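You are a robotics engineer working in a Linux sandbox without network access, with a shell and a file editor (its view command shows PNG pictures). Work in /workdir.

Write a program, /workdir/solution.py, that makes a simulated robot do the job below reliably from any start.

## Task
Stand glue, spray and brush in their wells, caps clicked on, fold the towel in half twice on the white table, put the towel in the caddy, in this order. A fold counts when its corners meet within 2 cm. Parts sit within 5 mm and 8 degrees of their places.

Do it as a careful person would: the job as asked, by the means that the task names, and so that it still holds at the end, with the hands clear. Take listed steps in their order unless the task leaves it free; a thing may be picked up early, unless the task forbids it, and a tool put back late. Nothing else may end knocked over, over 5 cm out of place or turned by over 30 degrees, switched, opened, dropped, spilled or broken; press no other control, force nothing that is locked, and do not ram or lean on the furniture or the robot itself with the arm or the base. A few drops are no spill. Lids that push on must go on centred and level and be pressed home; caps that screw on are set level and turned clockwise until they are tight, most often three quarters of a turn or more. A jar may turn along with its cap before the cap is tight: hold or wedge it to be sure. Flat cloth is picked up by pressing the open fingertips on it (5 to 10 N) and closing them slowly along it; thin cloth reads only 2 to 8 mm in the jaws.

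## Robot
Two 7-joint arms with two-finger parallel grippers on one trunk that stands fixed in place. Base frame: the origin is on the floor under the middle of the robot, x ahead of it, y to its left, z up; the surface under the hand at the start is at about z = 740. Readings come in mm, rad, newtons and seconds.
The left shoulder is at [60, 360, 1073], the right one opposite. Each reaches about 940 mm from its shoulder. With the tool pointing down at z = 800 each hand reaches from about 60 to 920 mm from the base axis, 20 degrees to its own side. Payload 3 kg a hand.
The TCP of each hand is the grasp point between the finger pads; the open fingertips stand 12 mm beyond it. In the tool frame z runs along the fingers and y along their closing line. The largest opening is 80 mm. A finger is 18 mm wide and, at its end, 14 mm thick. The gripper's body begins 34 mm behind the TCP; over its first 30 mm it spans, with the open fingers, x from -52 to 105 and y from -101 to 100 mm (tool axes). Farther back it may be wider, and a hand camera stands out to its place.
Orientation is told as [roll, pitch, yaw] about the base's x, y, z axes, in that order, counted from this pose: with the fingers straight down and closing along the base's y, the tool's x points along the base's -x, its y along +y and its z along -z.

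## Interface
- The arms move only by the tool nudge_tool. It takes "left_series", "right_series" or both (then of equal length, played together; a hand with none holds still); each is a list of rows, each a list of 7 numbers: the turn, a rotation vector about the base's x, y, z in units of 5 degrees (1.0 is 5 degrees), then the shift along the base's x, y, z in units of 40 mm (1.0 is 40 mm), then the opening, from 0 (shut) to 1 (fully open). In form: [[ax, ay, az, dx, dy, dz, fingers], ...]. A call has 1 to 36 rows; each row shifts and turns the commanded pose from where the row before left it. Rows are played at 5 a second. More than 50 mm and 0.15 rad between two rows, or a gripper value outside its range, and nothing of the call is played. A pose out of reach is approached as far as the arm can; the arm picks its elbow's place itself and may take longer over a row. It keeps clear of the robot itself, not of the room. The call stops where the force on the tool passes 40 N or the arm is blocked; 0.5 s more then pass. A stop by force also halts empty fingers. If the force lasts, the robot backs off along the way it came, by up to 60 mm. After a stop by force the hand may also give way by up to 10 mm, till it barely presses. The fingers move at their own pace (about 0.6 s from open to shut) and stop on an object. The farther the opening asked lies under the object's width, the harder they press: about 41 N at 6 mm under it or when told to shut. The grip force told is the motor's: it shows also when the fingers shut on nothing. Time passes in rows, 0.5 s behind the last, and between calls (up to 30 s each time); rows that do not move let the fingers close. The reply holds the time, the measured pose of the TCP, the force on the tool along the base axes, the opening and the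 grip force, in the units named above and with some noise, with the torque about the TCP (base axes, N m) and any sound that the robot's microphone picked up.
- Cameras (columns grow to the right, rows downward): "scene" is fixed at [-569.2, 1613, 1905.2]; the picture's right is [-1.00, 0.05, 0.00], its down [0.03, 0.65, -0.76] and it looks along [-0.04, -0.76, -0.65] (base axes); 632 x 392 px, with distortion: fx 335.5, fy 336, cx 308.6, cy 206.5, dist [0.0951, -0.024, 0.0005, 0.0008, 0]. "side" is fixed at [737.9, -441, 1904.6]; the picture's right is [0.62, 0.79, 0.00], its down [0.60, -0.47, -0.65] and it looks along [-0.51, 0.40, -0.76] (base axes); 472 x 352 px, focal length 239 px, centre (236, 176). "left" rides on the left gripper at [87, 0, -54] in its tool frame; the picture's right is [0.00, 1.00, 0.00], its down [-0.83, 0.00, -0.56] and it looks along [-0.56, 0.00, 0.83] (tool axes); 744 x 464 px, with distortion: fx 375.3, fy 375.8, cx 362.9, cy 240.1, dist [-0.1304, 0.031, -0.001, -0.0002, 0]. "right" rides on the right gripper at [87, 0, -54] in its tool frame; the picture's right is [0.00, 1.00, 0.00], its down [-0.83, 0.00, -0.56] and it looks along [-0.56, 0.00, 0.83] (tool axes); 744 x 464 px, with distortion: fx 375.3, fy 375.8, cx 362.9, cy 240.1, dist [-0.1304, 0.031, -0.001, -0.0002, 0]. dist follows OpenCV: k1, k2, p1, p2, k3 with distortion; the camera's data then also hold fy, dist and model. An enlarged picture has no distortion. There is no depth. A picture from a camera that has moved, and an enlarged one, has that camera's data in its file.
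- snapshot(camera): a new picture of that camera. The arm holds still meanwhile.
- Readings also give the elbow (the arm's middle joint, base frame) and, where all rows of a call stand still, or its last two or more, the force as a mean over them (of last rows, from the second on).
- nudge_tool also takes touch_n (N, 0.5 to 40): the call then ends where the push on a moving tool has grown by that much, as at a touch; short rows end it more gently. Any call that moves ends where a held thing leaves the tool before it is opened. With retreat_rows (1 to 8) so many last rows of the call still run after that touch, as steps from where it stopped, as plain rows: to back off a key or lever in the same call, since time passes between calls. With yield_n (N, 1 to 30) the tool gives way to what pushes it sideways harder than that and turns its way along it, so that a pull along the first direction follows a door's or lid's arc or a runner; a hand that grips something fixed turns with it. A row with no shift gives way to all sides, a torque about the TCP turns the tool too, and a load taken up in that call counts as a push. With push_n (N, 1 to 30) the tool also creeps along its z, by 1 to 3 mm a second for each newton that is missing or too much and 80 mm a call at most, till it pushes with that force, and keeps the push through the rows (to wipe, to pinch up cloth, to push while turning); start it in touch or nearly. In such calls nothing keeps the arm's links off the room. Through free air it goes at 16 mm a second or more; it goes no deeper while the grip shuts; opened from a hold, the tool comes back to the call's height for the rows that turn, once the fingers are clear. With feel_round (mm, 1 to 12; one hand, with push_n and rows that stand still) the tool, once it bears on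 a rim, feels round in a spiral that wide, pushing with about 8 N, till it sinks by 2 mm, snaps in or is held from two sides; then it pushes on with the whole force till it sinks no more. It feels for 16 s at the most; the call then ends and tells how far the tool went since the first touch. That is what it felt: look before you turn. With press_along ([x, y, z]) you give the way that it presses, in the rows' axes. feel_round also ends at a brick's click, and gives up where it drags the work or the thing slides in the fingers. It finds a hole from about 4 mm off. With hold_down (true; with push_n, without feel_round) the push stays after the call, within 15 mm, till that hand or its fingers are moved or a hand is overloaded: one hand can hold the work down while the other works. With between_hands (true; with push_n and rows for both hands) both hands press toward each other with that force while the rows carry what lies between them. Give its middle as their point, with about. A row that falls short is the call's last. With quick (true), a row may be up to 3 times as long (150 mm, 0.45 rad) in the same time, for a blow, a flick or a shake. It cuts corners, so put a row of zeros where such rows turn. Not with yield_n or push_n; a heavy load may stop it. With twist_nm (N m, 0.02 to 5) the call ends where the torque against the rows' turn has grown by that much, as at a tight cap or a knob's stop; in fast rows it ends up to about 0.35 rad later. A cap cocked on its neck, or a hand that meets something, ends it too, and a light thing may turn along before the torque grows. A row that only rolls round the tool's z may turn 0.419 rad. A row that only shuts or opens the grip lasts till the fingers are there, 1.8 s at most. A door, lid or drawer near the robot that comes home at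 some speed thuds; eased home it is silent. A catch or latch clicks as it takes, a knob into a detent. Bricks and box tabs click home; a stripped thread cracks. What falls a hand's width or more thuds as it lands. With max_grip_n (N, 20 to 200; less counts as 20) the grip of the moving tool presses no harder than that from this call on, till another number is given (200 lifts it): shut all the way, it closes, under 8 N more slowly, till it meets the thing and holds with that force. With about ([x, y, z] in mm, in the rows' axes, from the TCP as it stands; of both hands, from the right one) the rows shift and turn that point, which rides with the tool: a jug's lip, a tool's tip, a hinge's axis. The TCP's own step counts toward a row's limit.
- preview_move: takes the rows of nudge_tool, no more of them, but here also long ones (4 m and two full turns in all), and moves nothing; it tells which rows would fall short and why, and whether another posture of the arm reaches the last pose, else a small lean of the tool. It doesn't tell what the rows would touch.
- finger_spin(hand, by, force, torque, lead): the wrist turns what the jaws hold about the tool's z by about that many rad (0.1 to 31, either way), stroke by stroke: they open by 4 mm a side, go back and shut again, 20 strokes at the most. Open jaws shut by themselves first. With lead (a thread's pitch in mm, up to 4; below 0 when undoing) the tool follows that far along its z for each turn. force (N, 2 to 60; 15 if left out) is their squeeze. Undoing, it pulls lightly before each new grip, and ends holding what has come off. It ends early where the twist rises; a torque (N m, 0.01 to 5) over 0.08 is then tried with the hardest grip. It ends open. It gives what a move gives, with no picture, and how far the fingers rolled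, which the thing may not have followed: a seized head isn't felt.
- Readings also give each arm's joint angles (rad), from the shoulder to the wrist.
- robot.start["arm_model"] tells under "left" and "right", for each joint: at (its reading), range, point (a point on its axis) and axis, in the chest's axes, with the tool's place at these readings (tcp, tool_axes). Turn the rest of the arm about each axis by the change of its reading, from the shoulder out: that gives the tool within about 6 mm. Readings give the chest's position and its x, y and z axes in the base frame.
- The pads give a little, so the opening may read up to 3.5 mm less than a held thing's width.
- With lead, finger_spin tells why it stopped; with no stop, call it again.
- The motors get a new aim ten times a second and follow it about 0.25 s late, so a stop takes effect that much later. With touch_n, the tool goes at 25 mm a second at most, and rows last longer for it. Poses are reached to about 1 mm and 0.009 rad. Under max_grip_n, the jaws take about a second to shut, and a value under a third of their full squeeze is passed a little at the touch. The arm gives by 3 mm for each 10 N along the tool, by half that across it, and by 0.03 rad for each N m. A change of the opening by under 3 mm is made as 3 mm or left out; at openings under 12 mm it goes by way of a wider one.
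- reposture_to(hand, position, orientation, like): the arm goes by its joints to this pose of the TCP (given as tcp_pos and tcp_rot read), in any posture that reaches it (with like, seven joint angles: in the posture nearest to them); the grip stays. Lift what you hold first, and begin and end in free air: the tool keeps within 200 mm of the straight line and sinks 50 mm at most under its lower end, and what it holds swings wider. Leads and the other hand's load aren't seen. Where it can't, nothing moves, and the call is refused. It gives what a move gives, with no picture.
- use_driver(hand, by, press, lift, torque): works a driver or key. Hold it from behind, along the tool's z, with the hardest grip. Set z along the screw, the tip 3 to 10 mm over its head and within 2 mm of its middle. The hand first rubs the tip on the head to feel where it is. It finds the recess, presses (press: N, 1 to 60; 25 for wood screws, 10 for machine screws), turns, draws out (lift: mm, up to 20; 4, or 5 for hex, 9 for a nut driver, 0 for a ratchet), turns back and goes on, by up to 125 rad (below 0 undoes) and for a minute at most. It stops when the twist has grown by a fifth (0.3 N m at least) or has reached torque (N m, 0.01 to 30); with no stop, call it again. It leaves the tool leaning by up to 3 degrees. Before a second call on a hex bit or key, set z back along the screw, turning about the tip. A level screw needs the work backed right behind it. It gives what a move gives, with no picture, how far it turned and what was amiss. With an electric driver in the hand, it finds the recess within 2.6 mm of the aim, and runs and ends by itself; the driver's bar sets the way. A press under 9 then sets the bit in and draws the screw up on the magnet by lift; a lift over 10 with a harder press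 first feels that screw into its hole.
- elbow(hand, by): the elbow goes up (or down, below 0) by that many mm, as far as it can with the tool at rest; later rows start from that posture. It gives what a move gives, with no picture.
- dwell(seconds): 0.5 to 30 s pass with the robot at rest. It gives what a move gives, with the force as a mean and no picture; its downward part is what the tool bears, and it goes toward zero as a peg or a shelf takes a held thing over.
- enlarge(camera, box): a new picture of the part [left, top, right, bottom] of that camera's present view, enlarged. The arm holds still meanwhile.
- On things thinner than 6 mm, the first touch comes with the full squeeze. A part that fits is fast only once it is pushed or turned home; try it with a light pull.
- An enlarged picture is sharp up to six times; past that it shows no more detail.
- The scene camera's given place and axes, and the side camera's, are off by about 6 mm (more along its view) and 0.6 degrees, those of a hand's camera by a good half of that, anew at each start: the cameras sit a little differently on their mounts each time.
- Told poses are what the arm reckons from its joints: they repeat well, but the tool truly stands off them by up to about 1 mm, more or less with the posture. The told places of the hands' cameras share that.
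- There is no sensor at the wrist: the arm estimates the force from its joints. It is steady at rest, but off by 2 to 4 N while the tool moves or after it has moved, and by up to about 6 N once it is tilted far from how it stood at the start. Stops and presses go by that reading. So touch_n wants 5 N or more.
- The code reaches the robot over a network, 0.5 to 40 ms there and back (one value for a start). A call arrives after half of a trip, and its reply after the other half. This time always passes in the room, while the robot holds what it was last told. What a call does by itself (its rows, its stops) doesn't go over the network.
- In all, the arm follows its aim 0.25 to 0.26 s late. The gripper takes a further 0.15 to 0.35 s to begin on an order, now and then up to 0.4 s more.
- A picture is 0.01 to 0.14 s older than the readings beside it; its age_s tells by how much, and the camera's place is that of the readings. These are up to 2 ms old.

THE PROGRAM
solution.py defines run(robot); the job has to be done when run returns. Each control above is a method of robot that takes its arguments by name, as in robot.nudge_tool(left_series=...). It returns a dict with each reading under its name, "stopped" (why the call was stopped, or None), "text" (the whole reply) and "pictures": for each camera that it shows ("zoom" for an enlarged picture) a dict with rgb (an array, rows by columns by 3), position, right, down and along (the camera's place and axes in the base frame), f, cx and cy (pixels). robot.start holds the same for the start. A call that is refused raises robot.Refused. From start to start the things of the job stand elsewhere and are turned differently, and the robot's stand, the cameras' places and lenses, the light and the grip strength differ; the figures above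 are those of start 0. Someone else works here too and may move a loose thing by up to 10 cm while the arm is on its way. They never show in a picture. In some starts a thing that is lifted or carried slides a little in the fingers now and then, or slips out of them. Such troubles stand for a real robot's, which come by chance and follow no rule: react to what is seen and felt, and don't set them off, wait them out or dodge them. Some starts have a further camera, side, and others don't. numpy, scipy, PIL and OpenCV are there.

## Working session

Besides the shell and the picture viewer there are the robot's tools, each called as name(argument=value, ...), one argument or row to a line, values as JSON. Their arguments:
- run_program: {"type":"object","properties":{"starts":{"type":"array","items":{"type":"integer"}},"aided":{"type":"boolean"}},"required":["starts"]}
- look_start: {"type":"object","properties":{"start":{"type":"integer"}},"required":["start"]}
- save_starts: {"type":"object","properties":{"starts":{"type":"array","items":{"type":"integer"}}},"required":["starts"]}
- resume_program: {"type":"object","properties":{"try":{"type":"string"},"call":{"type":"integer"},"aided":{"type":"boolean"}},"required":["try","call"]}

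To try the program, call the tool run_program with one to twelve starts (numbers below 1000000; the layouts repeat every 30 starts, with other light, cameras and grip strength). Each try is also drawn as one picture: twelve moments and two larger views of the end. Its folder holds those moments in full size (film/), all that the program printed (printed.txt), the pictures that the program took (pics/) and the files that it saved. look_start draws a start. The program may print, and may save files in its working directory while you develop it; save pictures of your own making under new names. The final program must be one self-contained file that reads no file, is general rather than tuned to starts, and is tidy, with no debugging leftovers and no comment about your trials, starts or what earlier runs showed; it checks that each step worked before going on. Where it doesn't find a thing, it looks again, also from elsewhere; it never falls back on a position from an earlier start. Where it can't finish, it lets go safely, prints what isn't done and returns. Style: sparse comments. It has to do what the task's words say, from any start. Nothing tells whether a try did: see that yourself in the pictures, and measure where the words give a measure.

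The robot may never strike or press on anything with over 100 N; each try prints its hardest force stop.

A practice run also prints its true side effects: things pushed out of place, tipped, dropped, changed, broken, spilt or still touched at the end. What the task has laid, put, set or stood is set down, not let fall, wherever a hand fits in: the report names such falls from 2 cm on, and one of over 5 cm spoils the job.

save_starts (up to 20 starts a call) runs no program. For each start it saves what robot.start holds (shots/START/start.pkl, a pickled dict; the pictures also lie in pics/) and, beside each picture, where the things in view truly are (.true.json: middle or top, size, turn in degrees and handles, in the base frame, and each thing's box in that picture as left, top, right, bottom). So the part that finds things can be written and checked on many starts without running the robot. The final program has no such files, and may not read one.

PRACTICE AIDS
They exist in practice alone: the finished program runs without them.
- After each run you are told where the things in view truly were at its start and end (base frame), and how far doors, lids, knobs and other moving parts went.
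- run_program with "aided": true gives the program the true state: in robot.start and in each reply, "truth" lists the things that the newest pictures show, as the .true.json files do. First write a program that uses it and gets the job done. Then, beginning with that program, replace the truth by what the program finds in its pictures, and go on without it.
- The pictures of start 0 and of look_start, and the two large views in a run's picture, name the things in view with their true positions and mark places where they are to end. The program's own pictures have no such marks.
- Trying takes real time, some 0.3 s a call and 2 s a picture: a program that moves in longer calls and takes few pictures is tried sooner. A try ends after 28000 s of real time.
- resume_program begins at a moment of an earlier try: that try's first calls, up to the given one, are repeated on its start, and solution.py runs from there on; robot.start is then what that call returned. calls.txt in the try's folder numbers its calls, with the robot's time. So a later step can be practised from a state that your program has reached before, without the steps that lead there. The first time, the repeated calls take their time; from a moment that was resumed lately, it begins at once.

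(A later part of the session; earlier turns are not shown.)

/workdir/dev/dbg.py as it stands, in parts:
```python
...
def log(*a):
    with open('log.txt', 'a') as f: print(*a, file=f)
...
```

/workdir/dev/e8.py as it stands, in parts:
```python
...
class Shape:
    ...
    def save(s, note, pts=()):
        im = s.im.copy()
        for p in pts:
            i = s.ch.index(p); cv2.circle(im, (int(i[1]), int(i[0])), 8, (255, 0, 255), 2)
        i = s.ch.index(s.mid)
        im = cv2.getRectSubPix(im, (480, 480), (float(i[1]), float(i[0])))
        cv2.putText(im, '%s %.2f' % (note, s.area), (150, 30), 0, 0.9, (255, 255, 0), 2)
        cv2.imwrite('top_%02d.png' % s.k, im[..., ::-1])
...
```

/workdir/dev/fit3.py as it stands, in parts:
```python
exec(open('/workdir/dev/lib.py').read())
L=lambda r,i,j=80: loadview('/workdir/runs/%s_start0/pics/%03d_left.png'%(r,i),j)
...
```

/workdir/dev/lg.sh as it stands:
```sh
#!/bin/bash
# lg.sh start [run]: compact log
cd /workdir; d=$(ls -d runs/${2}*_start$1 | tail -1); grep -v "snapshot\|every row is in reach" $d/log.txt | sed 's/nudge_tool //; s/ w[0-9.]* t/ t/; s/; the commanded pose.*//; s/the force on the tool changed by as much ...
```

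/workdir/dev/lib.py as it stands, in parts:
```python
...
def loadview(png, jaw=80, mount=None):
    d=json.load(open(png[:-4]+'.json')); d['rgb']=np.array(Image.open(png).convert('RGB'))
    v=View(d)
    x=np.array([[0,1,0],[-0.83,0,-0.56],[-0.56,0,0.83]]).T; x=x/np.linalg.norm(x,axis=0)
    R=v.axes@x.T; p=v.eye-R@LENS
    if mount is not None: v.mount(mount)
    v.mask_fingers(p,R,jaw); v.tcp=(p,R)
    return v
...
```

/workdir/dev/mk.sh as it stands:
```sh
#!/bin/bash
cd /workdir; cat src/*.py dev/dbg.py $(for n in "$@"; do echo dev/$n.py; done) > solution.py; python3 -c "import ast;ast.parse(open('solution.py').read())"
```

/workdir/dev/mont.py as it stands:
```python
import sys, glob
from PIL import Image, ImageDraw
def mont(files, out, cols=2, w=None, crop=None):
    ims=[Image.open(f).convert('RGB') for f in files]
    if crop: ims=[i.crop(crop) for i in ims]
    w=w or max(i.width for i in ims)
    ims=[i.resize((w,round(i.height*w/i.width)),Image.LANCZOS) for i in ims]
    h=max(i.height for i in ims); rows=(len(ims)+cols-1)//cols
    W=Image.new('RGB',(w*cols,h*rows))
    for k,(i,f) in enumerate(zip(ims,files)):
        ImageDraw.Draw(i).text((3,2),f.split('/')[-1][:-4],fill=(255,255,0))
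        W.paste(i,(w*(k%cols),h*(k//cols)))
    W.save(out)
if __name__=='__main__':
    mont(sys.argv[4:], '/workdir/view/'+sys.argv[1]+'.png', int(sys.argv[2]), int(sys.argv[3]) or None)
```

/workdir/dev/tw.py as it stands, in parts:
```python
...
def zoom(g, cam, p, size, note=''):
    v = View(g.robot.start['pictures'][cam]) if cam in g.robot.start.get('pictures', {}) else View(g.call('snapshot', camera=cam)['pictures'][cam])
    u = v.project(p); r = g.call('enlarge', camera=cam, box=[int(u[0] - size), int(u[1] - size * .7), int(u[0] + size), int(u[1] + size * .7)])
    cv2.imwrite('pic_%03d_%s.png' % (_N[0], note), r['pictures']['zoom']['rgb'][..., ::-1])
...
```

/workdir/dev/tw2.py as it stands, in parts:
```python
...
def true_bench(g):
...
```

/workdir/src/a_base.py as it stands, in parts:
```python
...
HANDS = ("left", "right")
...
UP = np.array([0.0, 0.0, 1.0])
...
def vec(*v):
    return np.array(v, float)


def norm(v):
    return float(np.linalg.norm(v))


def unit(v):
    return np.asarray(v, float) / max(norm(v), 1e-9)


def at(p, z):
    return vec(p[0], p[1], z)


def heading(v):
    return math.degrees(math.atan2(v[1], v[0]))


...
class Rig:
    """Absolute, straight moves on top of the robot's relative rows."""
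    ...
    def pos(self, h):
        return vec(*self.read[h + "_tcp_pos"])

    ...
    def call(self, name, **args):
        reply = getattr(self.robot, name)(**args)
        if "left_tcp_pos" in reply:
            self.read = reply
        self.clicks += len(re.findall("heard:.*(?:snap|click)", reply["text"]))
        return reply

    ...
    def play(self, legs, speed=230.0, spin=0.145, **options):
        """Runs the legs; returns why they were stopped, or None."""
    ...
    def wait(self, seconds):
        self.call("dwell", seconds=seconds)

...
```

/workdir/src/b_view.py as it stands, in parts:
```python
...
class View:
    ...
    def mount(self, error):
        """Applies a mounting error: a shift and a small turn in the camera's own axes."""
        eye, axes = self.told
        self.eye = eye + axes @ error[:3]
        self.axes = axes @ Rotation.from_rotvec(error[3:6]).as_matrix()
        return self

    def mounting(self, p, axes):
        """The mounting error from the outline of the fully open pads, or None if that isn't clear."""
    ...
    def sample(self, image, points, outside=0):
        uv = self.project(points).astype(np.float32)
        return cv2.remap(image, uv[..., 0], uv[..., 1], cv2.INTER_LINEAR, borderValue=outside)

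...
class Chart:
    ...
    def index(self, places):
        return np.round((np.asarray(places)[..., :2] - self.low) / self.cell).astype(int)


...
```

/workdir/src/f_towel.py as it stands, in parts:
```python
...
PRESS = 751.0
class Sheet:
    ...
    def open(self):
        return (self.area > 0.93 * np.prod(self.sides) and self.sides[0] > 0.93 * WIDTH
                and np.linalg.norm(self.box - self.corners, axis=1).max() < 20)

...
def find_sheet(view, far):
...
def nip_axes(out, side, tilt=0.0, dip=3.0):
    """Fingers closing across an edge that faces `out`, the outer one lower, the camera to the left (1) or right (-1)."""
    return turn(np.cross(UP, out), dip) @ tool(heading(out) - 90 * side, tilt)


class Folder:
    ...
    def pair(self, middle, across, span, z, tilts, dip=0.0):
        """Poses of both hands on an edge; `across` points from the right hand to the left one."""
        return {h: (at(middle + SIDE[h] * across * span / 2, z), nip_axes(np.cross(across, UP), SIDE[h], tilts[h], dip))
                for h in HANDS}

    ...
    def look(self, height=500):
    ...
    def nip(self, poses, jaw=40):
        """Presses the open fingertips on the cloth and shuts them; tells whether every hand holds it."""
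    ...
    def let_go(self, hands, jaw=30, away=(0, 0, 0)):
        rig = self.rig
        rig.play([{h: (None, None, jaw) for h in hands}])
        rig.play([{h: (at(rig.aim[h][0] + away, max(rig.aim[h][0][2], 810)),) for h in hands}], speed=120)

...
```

```bash
cd /workdir; python3 dev/mont.py a 10 190 $(for s in 0 1 2 3 8 9 13 18; do ls runs/030_start$s/top_*.jpg | head -10; done); grep -h "LIMITS\|LANE" runs/030_start*/log.txt | cut -c1-150; grep -h "passed its limit\|blocked" runs/030_start*/log.txt | cut -c1-330
```

```text
LIMITS [ 244.  826. -522.] [646.0, -183.0, 740.0] {'left': array([ 0.3,  3.2, -5.7]), 'right': array([-3.9,  1. , -6.1])}
LANE -185 335
LIMITS [ 250.  832. -572.] [646.0, -233.0, 740.0] {'right': array([ 2.1, -0.2,  1.4])}
LANE -225 335
LIMITS [ 248.  822. -465.] [646.0, -134.0, 740.0] {'right': array([0.8, 1.2, 3.6])}
LANE -110 335
LIMITS [ 344.  922. -455.] [746.0, -333.0, 740.0] {'left': array([1.4, 0.5, 4.9]), 'right': array([-1.9,  0.7, -3.3])}
LANE -300 358.56147425627717
LIMITS [ 249.  831. -673.] [646.0, -333.0, 740.0] {'right': array([ 0.7, -0.7, -1. ])}
LANE -290 335
LIMITS [ 246.  824. -570.] [646.0, -233.0, 740.0] {'left': array([ -4.7,   0.2, -12.9]), 'right': array([ 0.4, -1.3, -4.4])}
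LANE -275 335
LIMITS [ 347.  929. -467.] [746.0, -283.0, 740.0] {'left': array([ 3.5,  0.8, -5.1]), 'right': array([-0.1,  1. , -2.2])}
LANE -275 362.33815483186277
LIMITS [ 247.  825. -522.] [646.0, -183.0, 740.0] {'right': array([-0.2, -4.2,  1.3])}
LANE -95 335
#34 nudge_tool w1.9 t60.5 | R [364.4, -256.2, 754.1] r[-2, 0, 100] F[0.1, -0.7, 2.6] w2.5 g29 !! stopped in row 1 (right hand): the force on the tool passed its limit at 45 N (the readings are from after the stop); the commanded pose is now the measured one
#119 nudge_tool w3.0 t223.0 | R [361.0, -323.9, 754.0] r[-3, 1, 98] F[-2.0, -0.4, 9.2] w18.9 g0 !! stopped in row 1 (right hand): the force on the tool passed its limit at 42 N (the readings are from after the stop); the commanded pose is now the measured one
```

View /workdir/view/a.png

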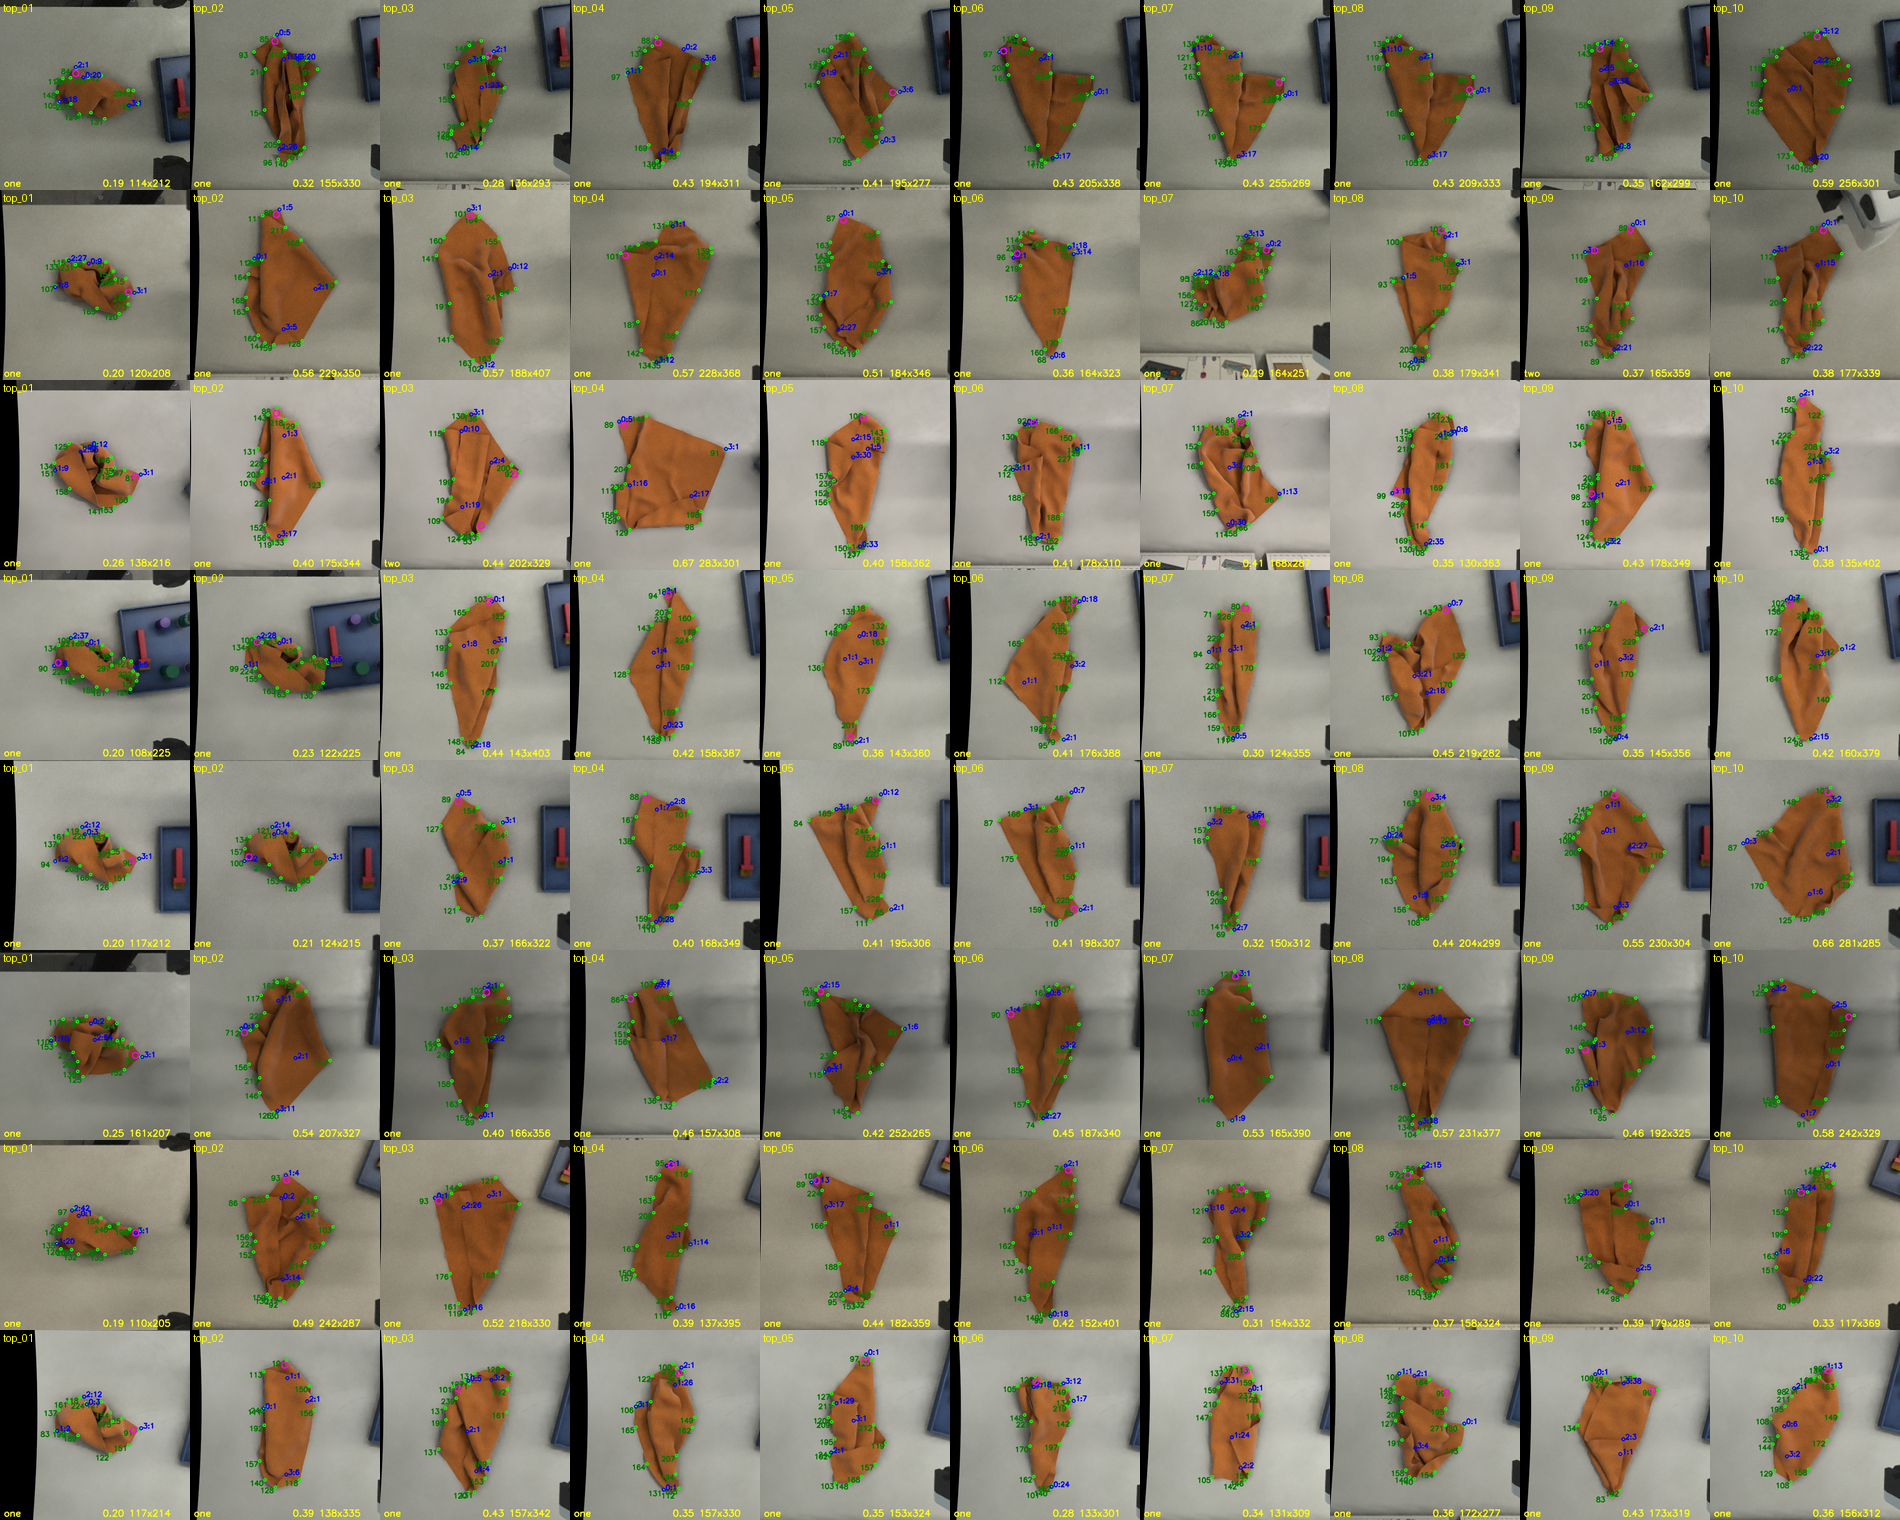

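```bash
cd /workdir; dev/lg.sh 1 030 | grep -B4 -A2 "passed its limit" | cut -c1-150;  dev/lg.sh 2 030 | grep -B3 -A1 "passed its limit" | cut -c1-150
cat > dev/e23.py <<'E'
def run(robot):
    g = Rig(robot); g.read = g.call('dwell', seconds=0.5); g.call('snapshot', camera='scene'); robot.start['truth'] = []
    b = true_bench(g); b.near, b.far, b.right = 246, 826, -522
    f = Folder(b); f.place = vec(515, -200, 0)
    s = f.look(); c = s.corners
    nl = c[np.argmax(c @ vec(-1, 1, 0))]; fr = c[np.argmax(c @ vec(1, -1, 0))]
    u = unit(nl - fr)
    # closing across the line between the hands
    P = {'left': (at(nl - 22 * u, PRESS), nip_axes(np.cross(u, UP), 1, 0, 0)), 'right': (at(fr + 22 * u, PRESS), nip_axes(np.cross(u, UP), -1, 0, 0))}
    log(f.nip(P, 44)); pic(g, 'left', 'grip'); pic(g, 'right', 'grip')
    mid = (nl + fr) / 2; span = norm(nl - fr) - 44; T = dict(left=0, right=0)
    g.play([f.pair(mid, u, span - 40, 900, T), f.pair(mid, u, span - 60, 1000, T)])
    g.wait(0.5)
    log(g.play([f.pair(mid, u, span + 40, 1000, T)], touch_n=6), span, norm(g.pos('left') - g.pos('right')))
    g.wait(0.5); zoom(g, 'scene', at(mid, 900), 45, 'z')
    span = norm(g.pos('left') - g.pos('right')) - 10
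    d = np.cross(u, UP)
    g.play([f.pair(mid + k * d, u, span, z, T) for k, z in ((-200, 1000), (-200, 1000), (-140, 950), (0, 800), (40, 765))], speed=200)
    f.let_go(HANDS)
    s = f.look()
E
dev/mk.sh tw tw2 e23
```

```text
ACT one
#31 t57.7 | R [368.5, -256.1, 799.9] r[-3, 0, 100] F[-0.1, -0.3, -1.1] w39.7 g0
#32 t58.7 | R [368.1, -256.0, 759.8] r[-3, 0, 100] F[0.0, -0.5, -0.6] w39.7 g0
#33 t59.6 | R [367.1, -255.3, 753.6] r[-3, 0, 100] F[7.1, 2.9, 21.7] w38.4 g0
#34 t60.5 | R [364.4, -256.2, 754.1] r[-2, 0, 100] F[0.1, -0.7, 2.6] w2.5 g29 !!  1 (right hand): the force on the tool passed its limit at 45 N (the 
#35 t61.6 | R [364.7, -255.7, 755.8] r[-2, 0, 100] F[-0.2, -0.5, 0.3] w2.5 g28
#36 t65.2 | R [366.9, -254.6, 898.9] r[-2, 0, 100] F[1.6, 0.0, -1.0] w2.5 g29
#116 t217.7 | R [373.0, -321.6, 822.0] r[-3, 0, 98] F[1.6, -1.5, 0.3] w39.7 g0
#117 t220.0 | R [373.2, -321.8, 782.0] r[-3, 0, 98] F[0.8, 0.2, 0.5] w39.7 g0
#118 t221.9 | R [367.1, -323.0, 754.3] r[-3, 1, 98] F[6.7, -0.4, 23.7] w38.7 g0
#119 t223.0 | R [361.0, -323.9, 754.0] r[-3, 1, 98] F[-2.0, -0.4, 9.2] w18.9 g0 !!  1 (right hand): the force on the tool passed its limit at 42 N (th
#120 t224.2 | R [363.9, -323.5, 756.1] r[-3, 1, 98] F[1.0, -2.4, -1.0] w0.0 g0
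```

resume_program(
  try="020_start0",
  call=63,
  aided=true,
)

```text
start 0: the program ran to its end; ended at 152 s after 27 calls; force stops 0; side effects: none; picture: runs/031_start0/film.png
truly, at the start (base frame, mm): glue stick middle [535.0, 191.0, 786.0], turned 7.0 degrees; bed spray middle [413.0, 177.0, 792.0], turned 7.0 degrees; nozzle brush middle [487.0, 67.0, 752.0], turned 97.0 degrees; glue cap middle [421.0, 117.0, 757.0], turned 7.0 degrees; spray cap middle [542.0, 132.0, 760.0], turned 7.0 degrees; towel middle [480.0, -156.0, 765.0], its own corners [[434.0, -187.0, 760.0], [498.0, -250.0, 758.0], [407.0, -207.0, 741.0], [508.0, -67.0, 741.0]], 18% lying open; white table top [646.0, -183.0, 740.0], turned -90.0 degrees; caddy top [480.0, 129.0, 744.0], turned 7.0 degrees; caddy middle [476.0, 159.0, 756.0], turned 7.0 degrees; box leaflet middle [935.0, 157.0, 873.0], turned -90.0 degrees; fan carrier middle [636.0, 639.0, 764.0], turned 0.0 degrees
truly, at the end (base frame, mm): glue stick middle [535.0, 191.0, 786.0], turned 7.0 degrees; bed spray middle [413.0, 177.0, 792.0], turned 7.0 degrees; nozzle brush middle [487.0, 67.0, 752.0], turned 97.0 degrees; glue cap middle [421.0, 117.0, 757.0], turned 7.0 degrees; spray cap middle [542.0, 132.0, 760.0], turned 7.0 degrees; towel middle [592.0, -391.0, 753.0], its own corners [[515.0, -384.0, 742.0], [707.0, -329.0, 768.0], [681.0, -498.0, 741.0], [561.0, -247.0, 741.0]], 38% lying open; white table top [646.0, -183.0, 740.0], turned -90.0 degrees; caddy top [480.0, 129.0, 744.0], turned 7.0 degrees; caddy middle [476.0, 159.0, 756.0], turned 7.0 degrees
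```

```bash
cd /workdir; W=330 dev/lg.sh 0 031 | grep -v own; python3 dev/mont.py a 3 500 runs/031_start0/top_*.jpg runs/031_start0/pic_*png
```

```text
#1 dwell t116.1 | L [499.4, 199.8, 949.7] r[0, 0, -90] F[0.1, -0.5, -0.5] w18.2 g0 | R [537.8, -151.4, 1133.8] r[0, 25, 60] F[2.9, 1.6, 0.0] w80.1 g0
#3 t117.9 | L [430.1, 280.0, 1000.0] r[0, 0, -90] F[1.2, -1.5, 0.3] w80.1 g0
#4 t119.5 | R [514.7, -143.0, 1154.9] r[0, 25, 90] F[1.8, 2.3, -1.2] w80.1 g0
SHEET 1 area 1.05 [316. 316.] [ 513. -208.] [4. 7. 9. 5.]
#6 t122.7 | R [657.2, -336.3, 800.1] r[0, 0, 138] F[1.5, 0.1, -0.4] w44.0 g0
#7 t126.0 | L [368.5, -74.0, 800.4] r[0, 0, -43] F[0.2, -0.9, -0.5] w44.0 g0
#8 t127.0 | L [369.2, -74.1, 760.3] r[0, 0, -43] F[0.1, -0.4, -0.6] w44.0 g0 | R [656.9, -336.3, 760.5] r[0, 0, 138] F[0.9, 1.6, 0.4] w44.0 g0
#9 t127.9 | L [369.2, -74.4, 753.3] r[0, 0, -43] F[-0.4, -0.1, 6.7] w44.0 g0 | R [658.2, -336.3, 754.5] r[0, 0, 138] F[0.4, 0.3, 6.9] w44.0 g0
#10 t130.3 | L [369.1, -74.2, 753.5] r[0, 0, -43] F[1.2, -0.2, 3.9] w0.0 g28 | R [657.9, -336.3, 754.5] r[0, 0, 138] F[3.2, 1.0, 8.4] w1.7 g41
#11 t131.4 | L [369.1, -73.6, 754.1] r[0, 0, -43] F[0.5, -1.3, -0.3] w0.0 g29 | R [657.7, -337.2, 754.7] r[0, 0, 138] F[2.3, 0.6, 4.4] w1.7 g42
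False
#14 t133.6 | L [391.8, -93.9, 1000.1] r[0, 0, -43] F[-0.1, -0.5, -0.5] w0.0 g28 | R [634.4, -316.8, 1000.1] r[0, 0, 138] F[1.3, -1.4, -0.3] w1.7 g41
#15 dwell t134.6 | L [391.3, -94.0, 1000.2] r[0, 0, -43] F[0.0, -0.9, 0.1] w0.0 g28 | R [634.2, -316.3, 1000.1] r[0, 1, 138] F[1.1, -0.3, 0.1] w1.7 g42
#16 t137.1 | L [355.0, -59.8, 1000.1] r[0, 0, -43] F[0.2, -1.9, -0.7] w0.0 g28 | R [671.3, -349.7, 1000.2] r[0, 0, 138] F[1.2, 1.2, -0.4] w1.7 g41
None 390.6147719532782 429.05443710559615
#17 dwell t138.2 | L [355.0, -60.1, 1000.2] r[0, 0, -43] F[0.2, -1.8, -0.7] w0.0 g28 | R [671.2, -349.9, 1000.1] r[0, 1, 138] F[1.2, 1.0, -0.6] w1.7 g41
#19 enlarge w0.6 {'camera': 'scene', 'box': [60, 110, 150, 173]}
#20 t142.2 | L [384.2, -35.2, 765.9] r[0, 0, -43] F[-0.3, -1.5, -0.6] w0.0 g28 | R [693.8, -317.1, 765.1] r[0, 0, 138] F[1.6, -1.1, 0.4] w1.7 g40
#21 t143.4 | L [384.8, -35.1, 765.3] r[0, 0, -43] F[-0.6, -0.6, -0.7] w30.0 g0 | R [693.7, -316.9, 765.0] r[0, 0, 138] F[2.2, 1.3, 0.0] w29.7 g0
#22 t144.3 | L [385.1, -34.0, 810.2] r[0, 0, -42] F[0.7, -1.5, -1.6] w30.0 g0 | R [693.7, -317.5, 810.4] r[0, 0, 138] F[2.6, -0.3, -0.5] w29.7 g0
#23 t147.1 | L [429.7, 279.2, 1001.1] r[0, -1, -90] F[0.0, -2.6, -0.7] w79.8 g0
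#24 t150.0 | R [511.3, -151.9, 1153.5] r[0, 25, 90] F[2.2, -0.5, -1.3] w80.1 g0
#26 t152.0 | R [620.1, -332.7, 1214.4] r[1, 25, 45] F[1.9, 0.2, -0.1] w80.1 g0
SHEET 2 area 0.39 [204. 256.] [ 587. -384.] [ 5.  9. 34. 64.]
```

View /workdir/view/a.png

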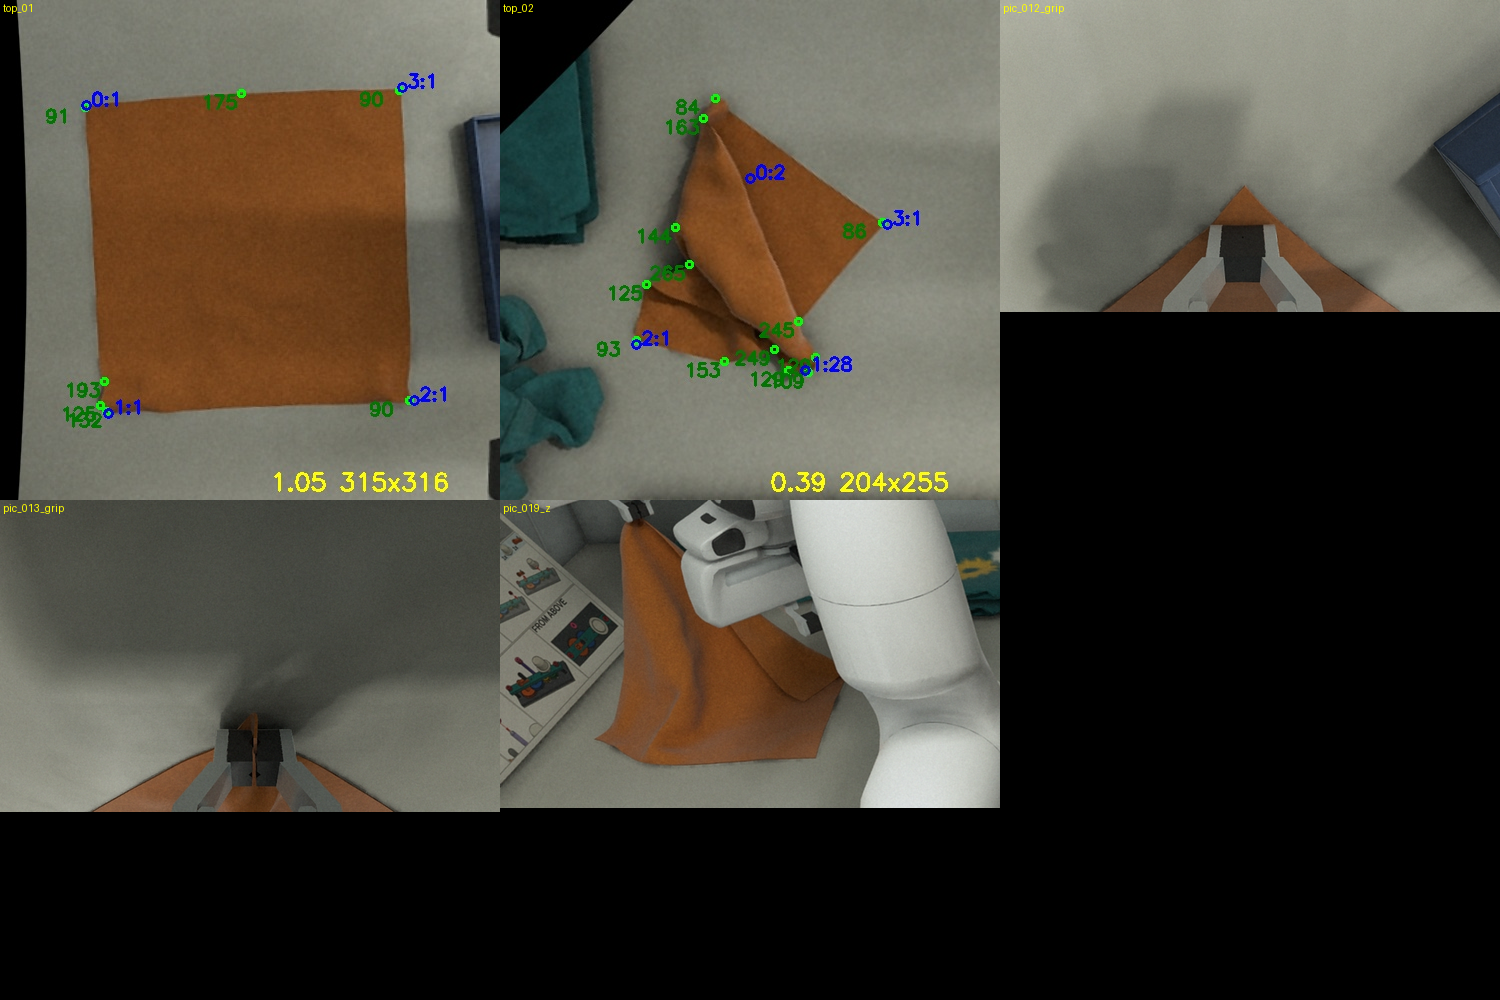

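```bash
cd /workdir; ls runs/030_start0/pics | head -8; cat > dev/tips.py <<'E'
exec(open('/workdir/dev/lib.py').read())
import ast,re
def sheets(run):
    for d in sorted(glob.glob(f'/workdir/runs/{run}_start*')):
        fs=sorted(glob.glob(d+'/pics/*_right.png'))[1:]; k=-1; mount=None; own=None
        for l in open(d+'/log.txt'):
            if 'snapshot' in l and "'right'" in l: k+=1
            if l.startswith('   own'): own=np.array(ast.literal_eval(l[7:l.index(' open')]),float)
            if l.startswith('SHEET'):
                v=loadview(fs[k])
                if mount is None:
                    o=v.open.copy(); v.open[:]=True; mount=v.mounting(*v.tcp); v.open=o
                v.mount(mount if mount is not None else np.zeros(6))
                yield d.split('/')[-1]+'_'+l.split()[1],v,own
E
cat > /tmp/f.py <<'E'
exec(open('/workdir/dev/tips.py').read())
def tips(sheet, view):
    B=ndimage.gaussian_filter1d(sheet.border,1.5,axis=0,mode='wrap')
    s=np.r_[0,np.cumsum(np.linalg.norm(np.diff(B,axis=0,append=B[:1]),axis=1))]
    t=np.arange(0,s[-1],1.0); B=np.stack([np.interp(t,s[:-1],B[:,k]) for k in range(3)],1); n=len(B)
    a,b=np.roll(B,-22,0)-B,np.roll(B,22,0)-B
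    ang=np.degrees(np.arctan2(b[:,1],b[:,0])-np.arctan2(a[:,1],a[:,0]))%360
    out=[]; light=np.log(view.image.max(2)+0.05)
    for k in np.flatnonzero((ang==ndimage.minimum_filter1d(ang,41,mode='wrap'))&(ang<135)):
        arms=[];res=[];mids=[];sh=[]
        for sg in (1,-1):
            P=B[(k+sg*np.arange(6,36))%n]; m=P.mean(0); d=np.linalg.svd(P-m)[2][0]; d*=np.sign(d@(m-B[k]))
            nrm=sg*np.cross(d,UP); arms.append(d); mids.append(m); res.append(np.std((P-m)@nrm))
            L=[view.sample(light,(P+o*nrm+742*UP)[None]).mean() for o in (-12,-3,4,14)]
            sh.append((L[3]-L[2],L[0]-L[1]))
        angle=(heading(arms[1])-heading(arms[0]))%360
        tt=np.linalg.lstsq(np.c_[arms[0],-arms[1]],mids[1]-mids[0],rcond=None)[0]; apex=mids[0]+tt[0]*arms[0]
        blunt=np.linalg.norm(B-apex,axis=1).min()
        W=np.array([[apex+i*arms[0]+j*arms[1]+742*UP for i in range(5,30,2)] for j in range(5,30,2)])
        out.append((B[k],[angle,max(res),blunt,max(x[0] for x in sh),max(abs(x[1]) for x in sh),view.sample(light,W).std()]))
    return out
D=[]
for name,v,own in sheets('030'):
    sh=find_sheet(v,900)
    for p,f in tips(sh,v):
        d=np.linalg.norm(own[:,:2]-p[:2],axis=1); D.append([d.min(),own[d.argmin(),2]-740,*f,norm(p-sh.middle),p[0]-sh.middle[0]])
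D=np.array(D); np.save('/tmp/D.npy',D); y=D[:,0]<12
print(len(D),y.mean())
for j,n in enumerate(['angle','res','blunt','shadow','shade','std','dist'],2):
    print(n,np.percentile(D[y,j],[10,25,50,75,90]),np.percentile(D[~y,j],[10,25,50,75,90]))
E
python3 /tmp/f.py
```

```text
000_left.json
000_left.png
000_right.json
000_right.png
000_scene.json
000_scene.png
000_side.json
000_side.png
364 0.3434065934065934
angle [ 59.56  82.37  93.01 109.63 135.78] [ 82.12  93.69 110.01 122.53 130.7 ]
res [0.23 0.3  0.74 1.44 1.93] [0.25 0.36 0.63 1.13 1.64]
blunt [0.39 1.05 2.46 5.15 8.  ] [0.53 0.94 1.92 3.13 4.9 ]
shadow [0.07 0.12 0.16 0.26 0.4 ] [0.11 0.15 0.21 0.33 0.5 ]
shade [0.02 0.03 0.06 0.1  0.15] [0.03 0.06 0.09 0.15 0.2 ]
std [0.02 0.04 0.06 0.11 0.15] [0.03 0.05 0.08 0.13 0.2 ]
dist [ 96.97 105.7  140.91 180.56 197.95] [ 91.27 113.37 143.06 169.16 181.66]
```

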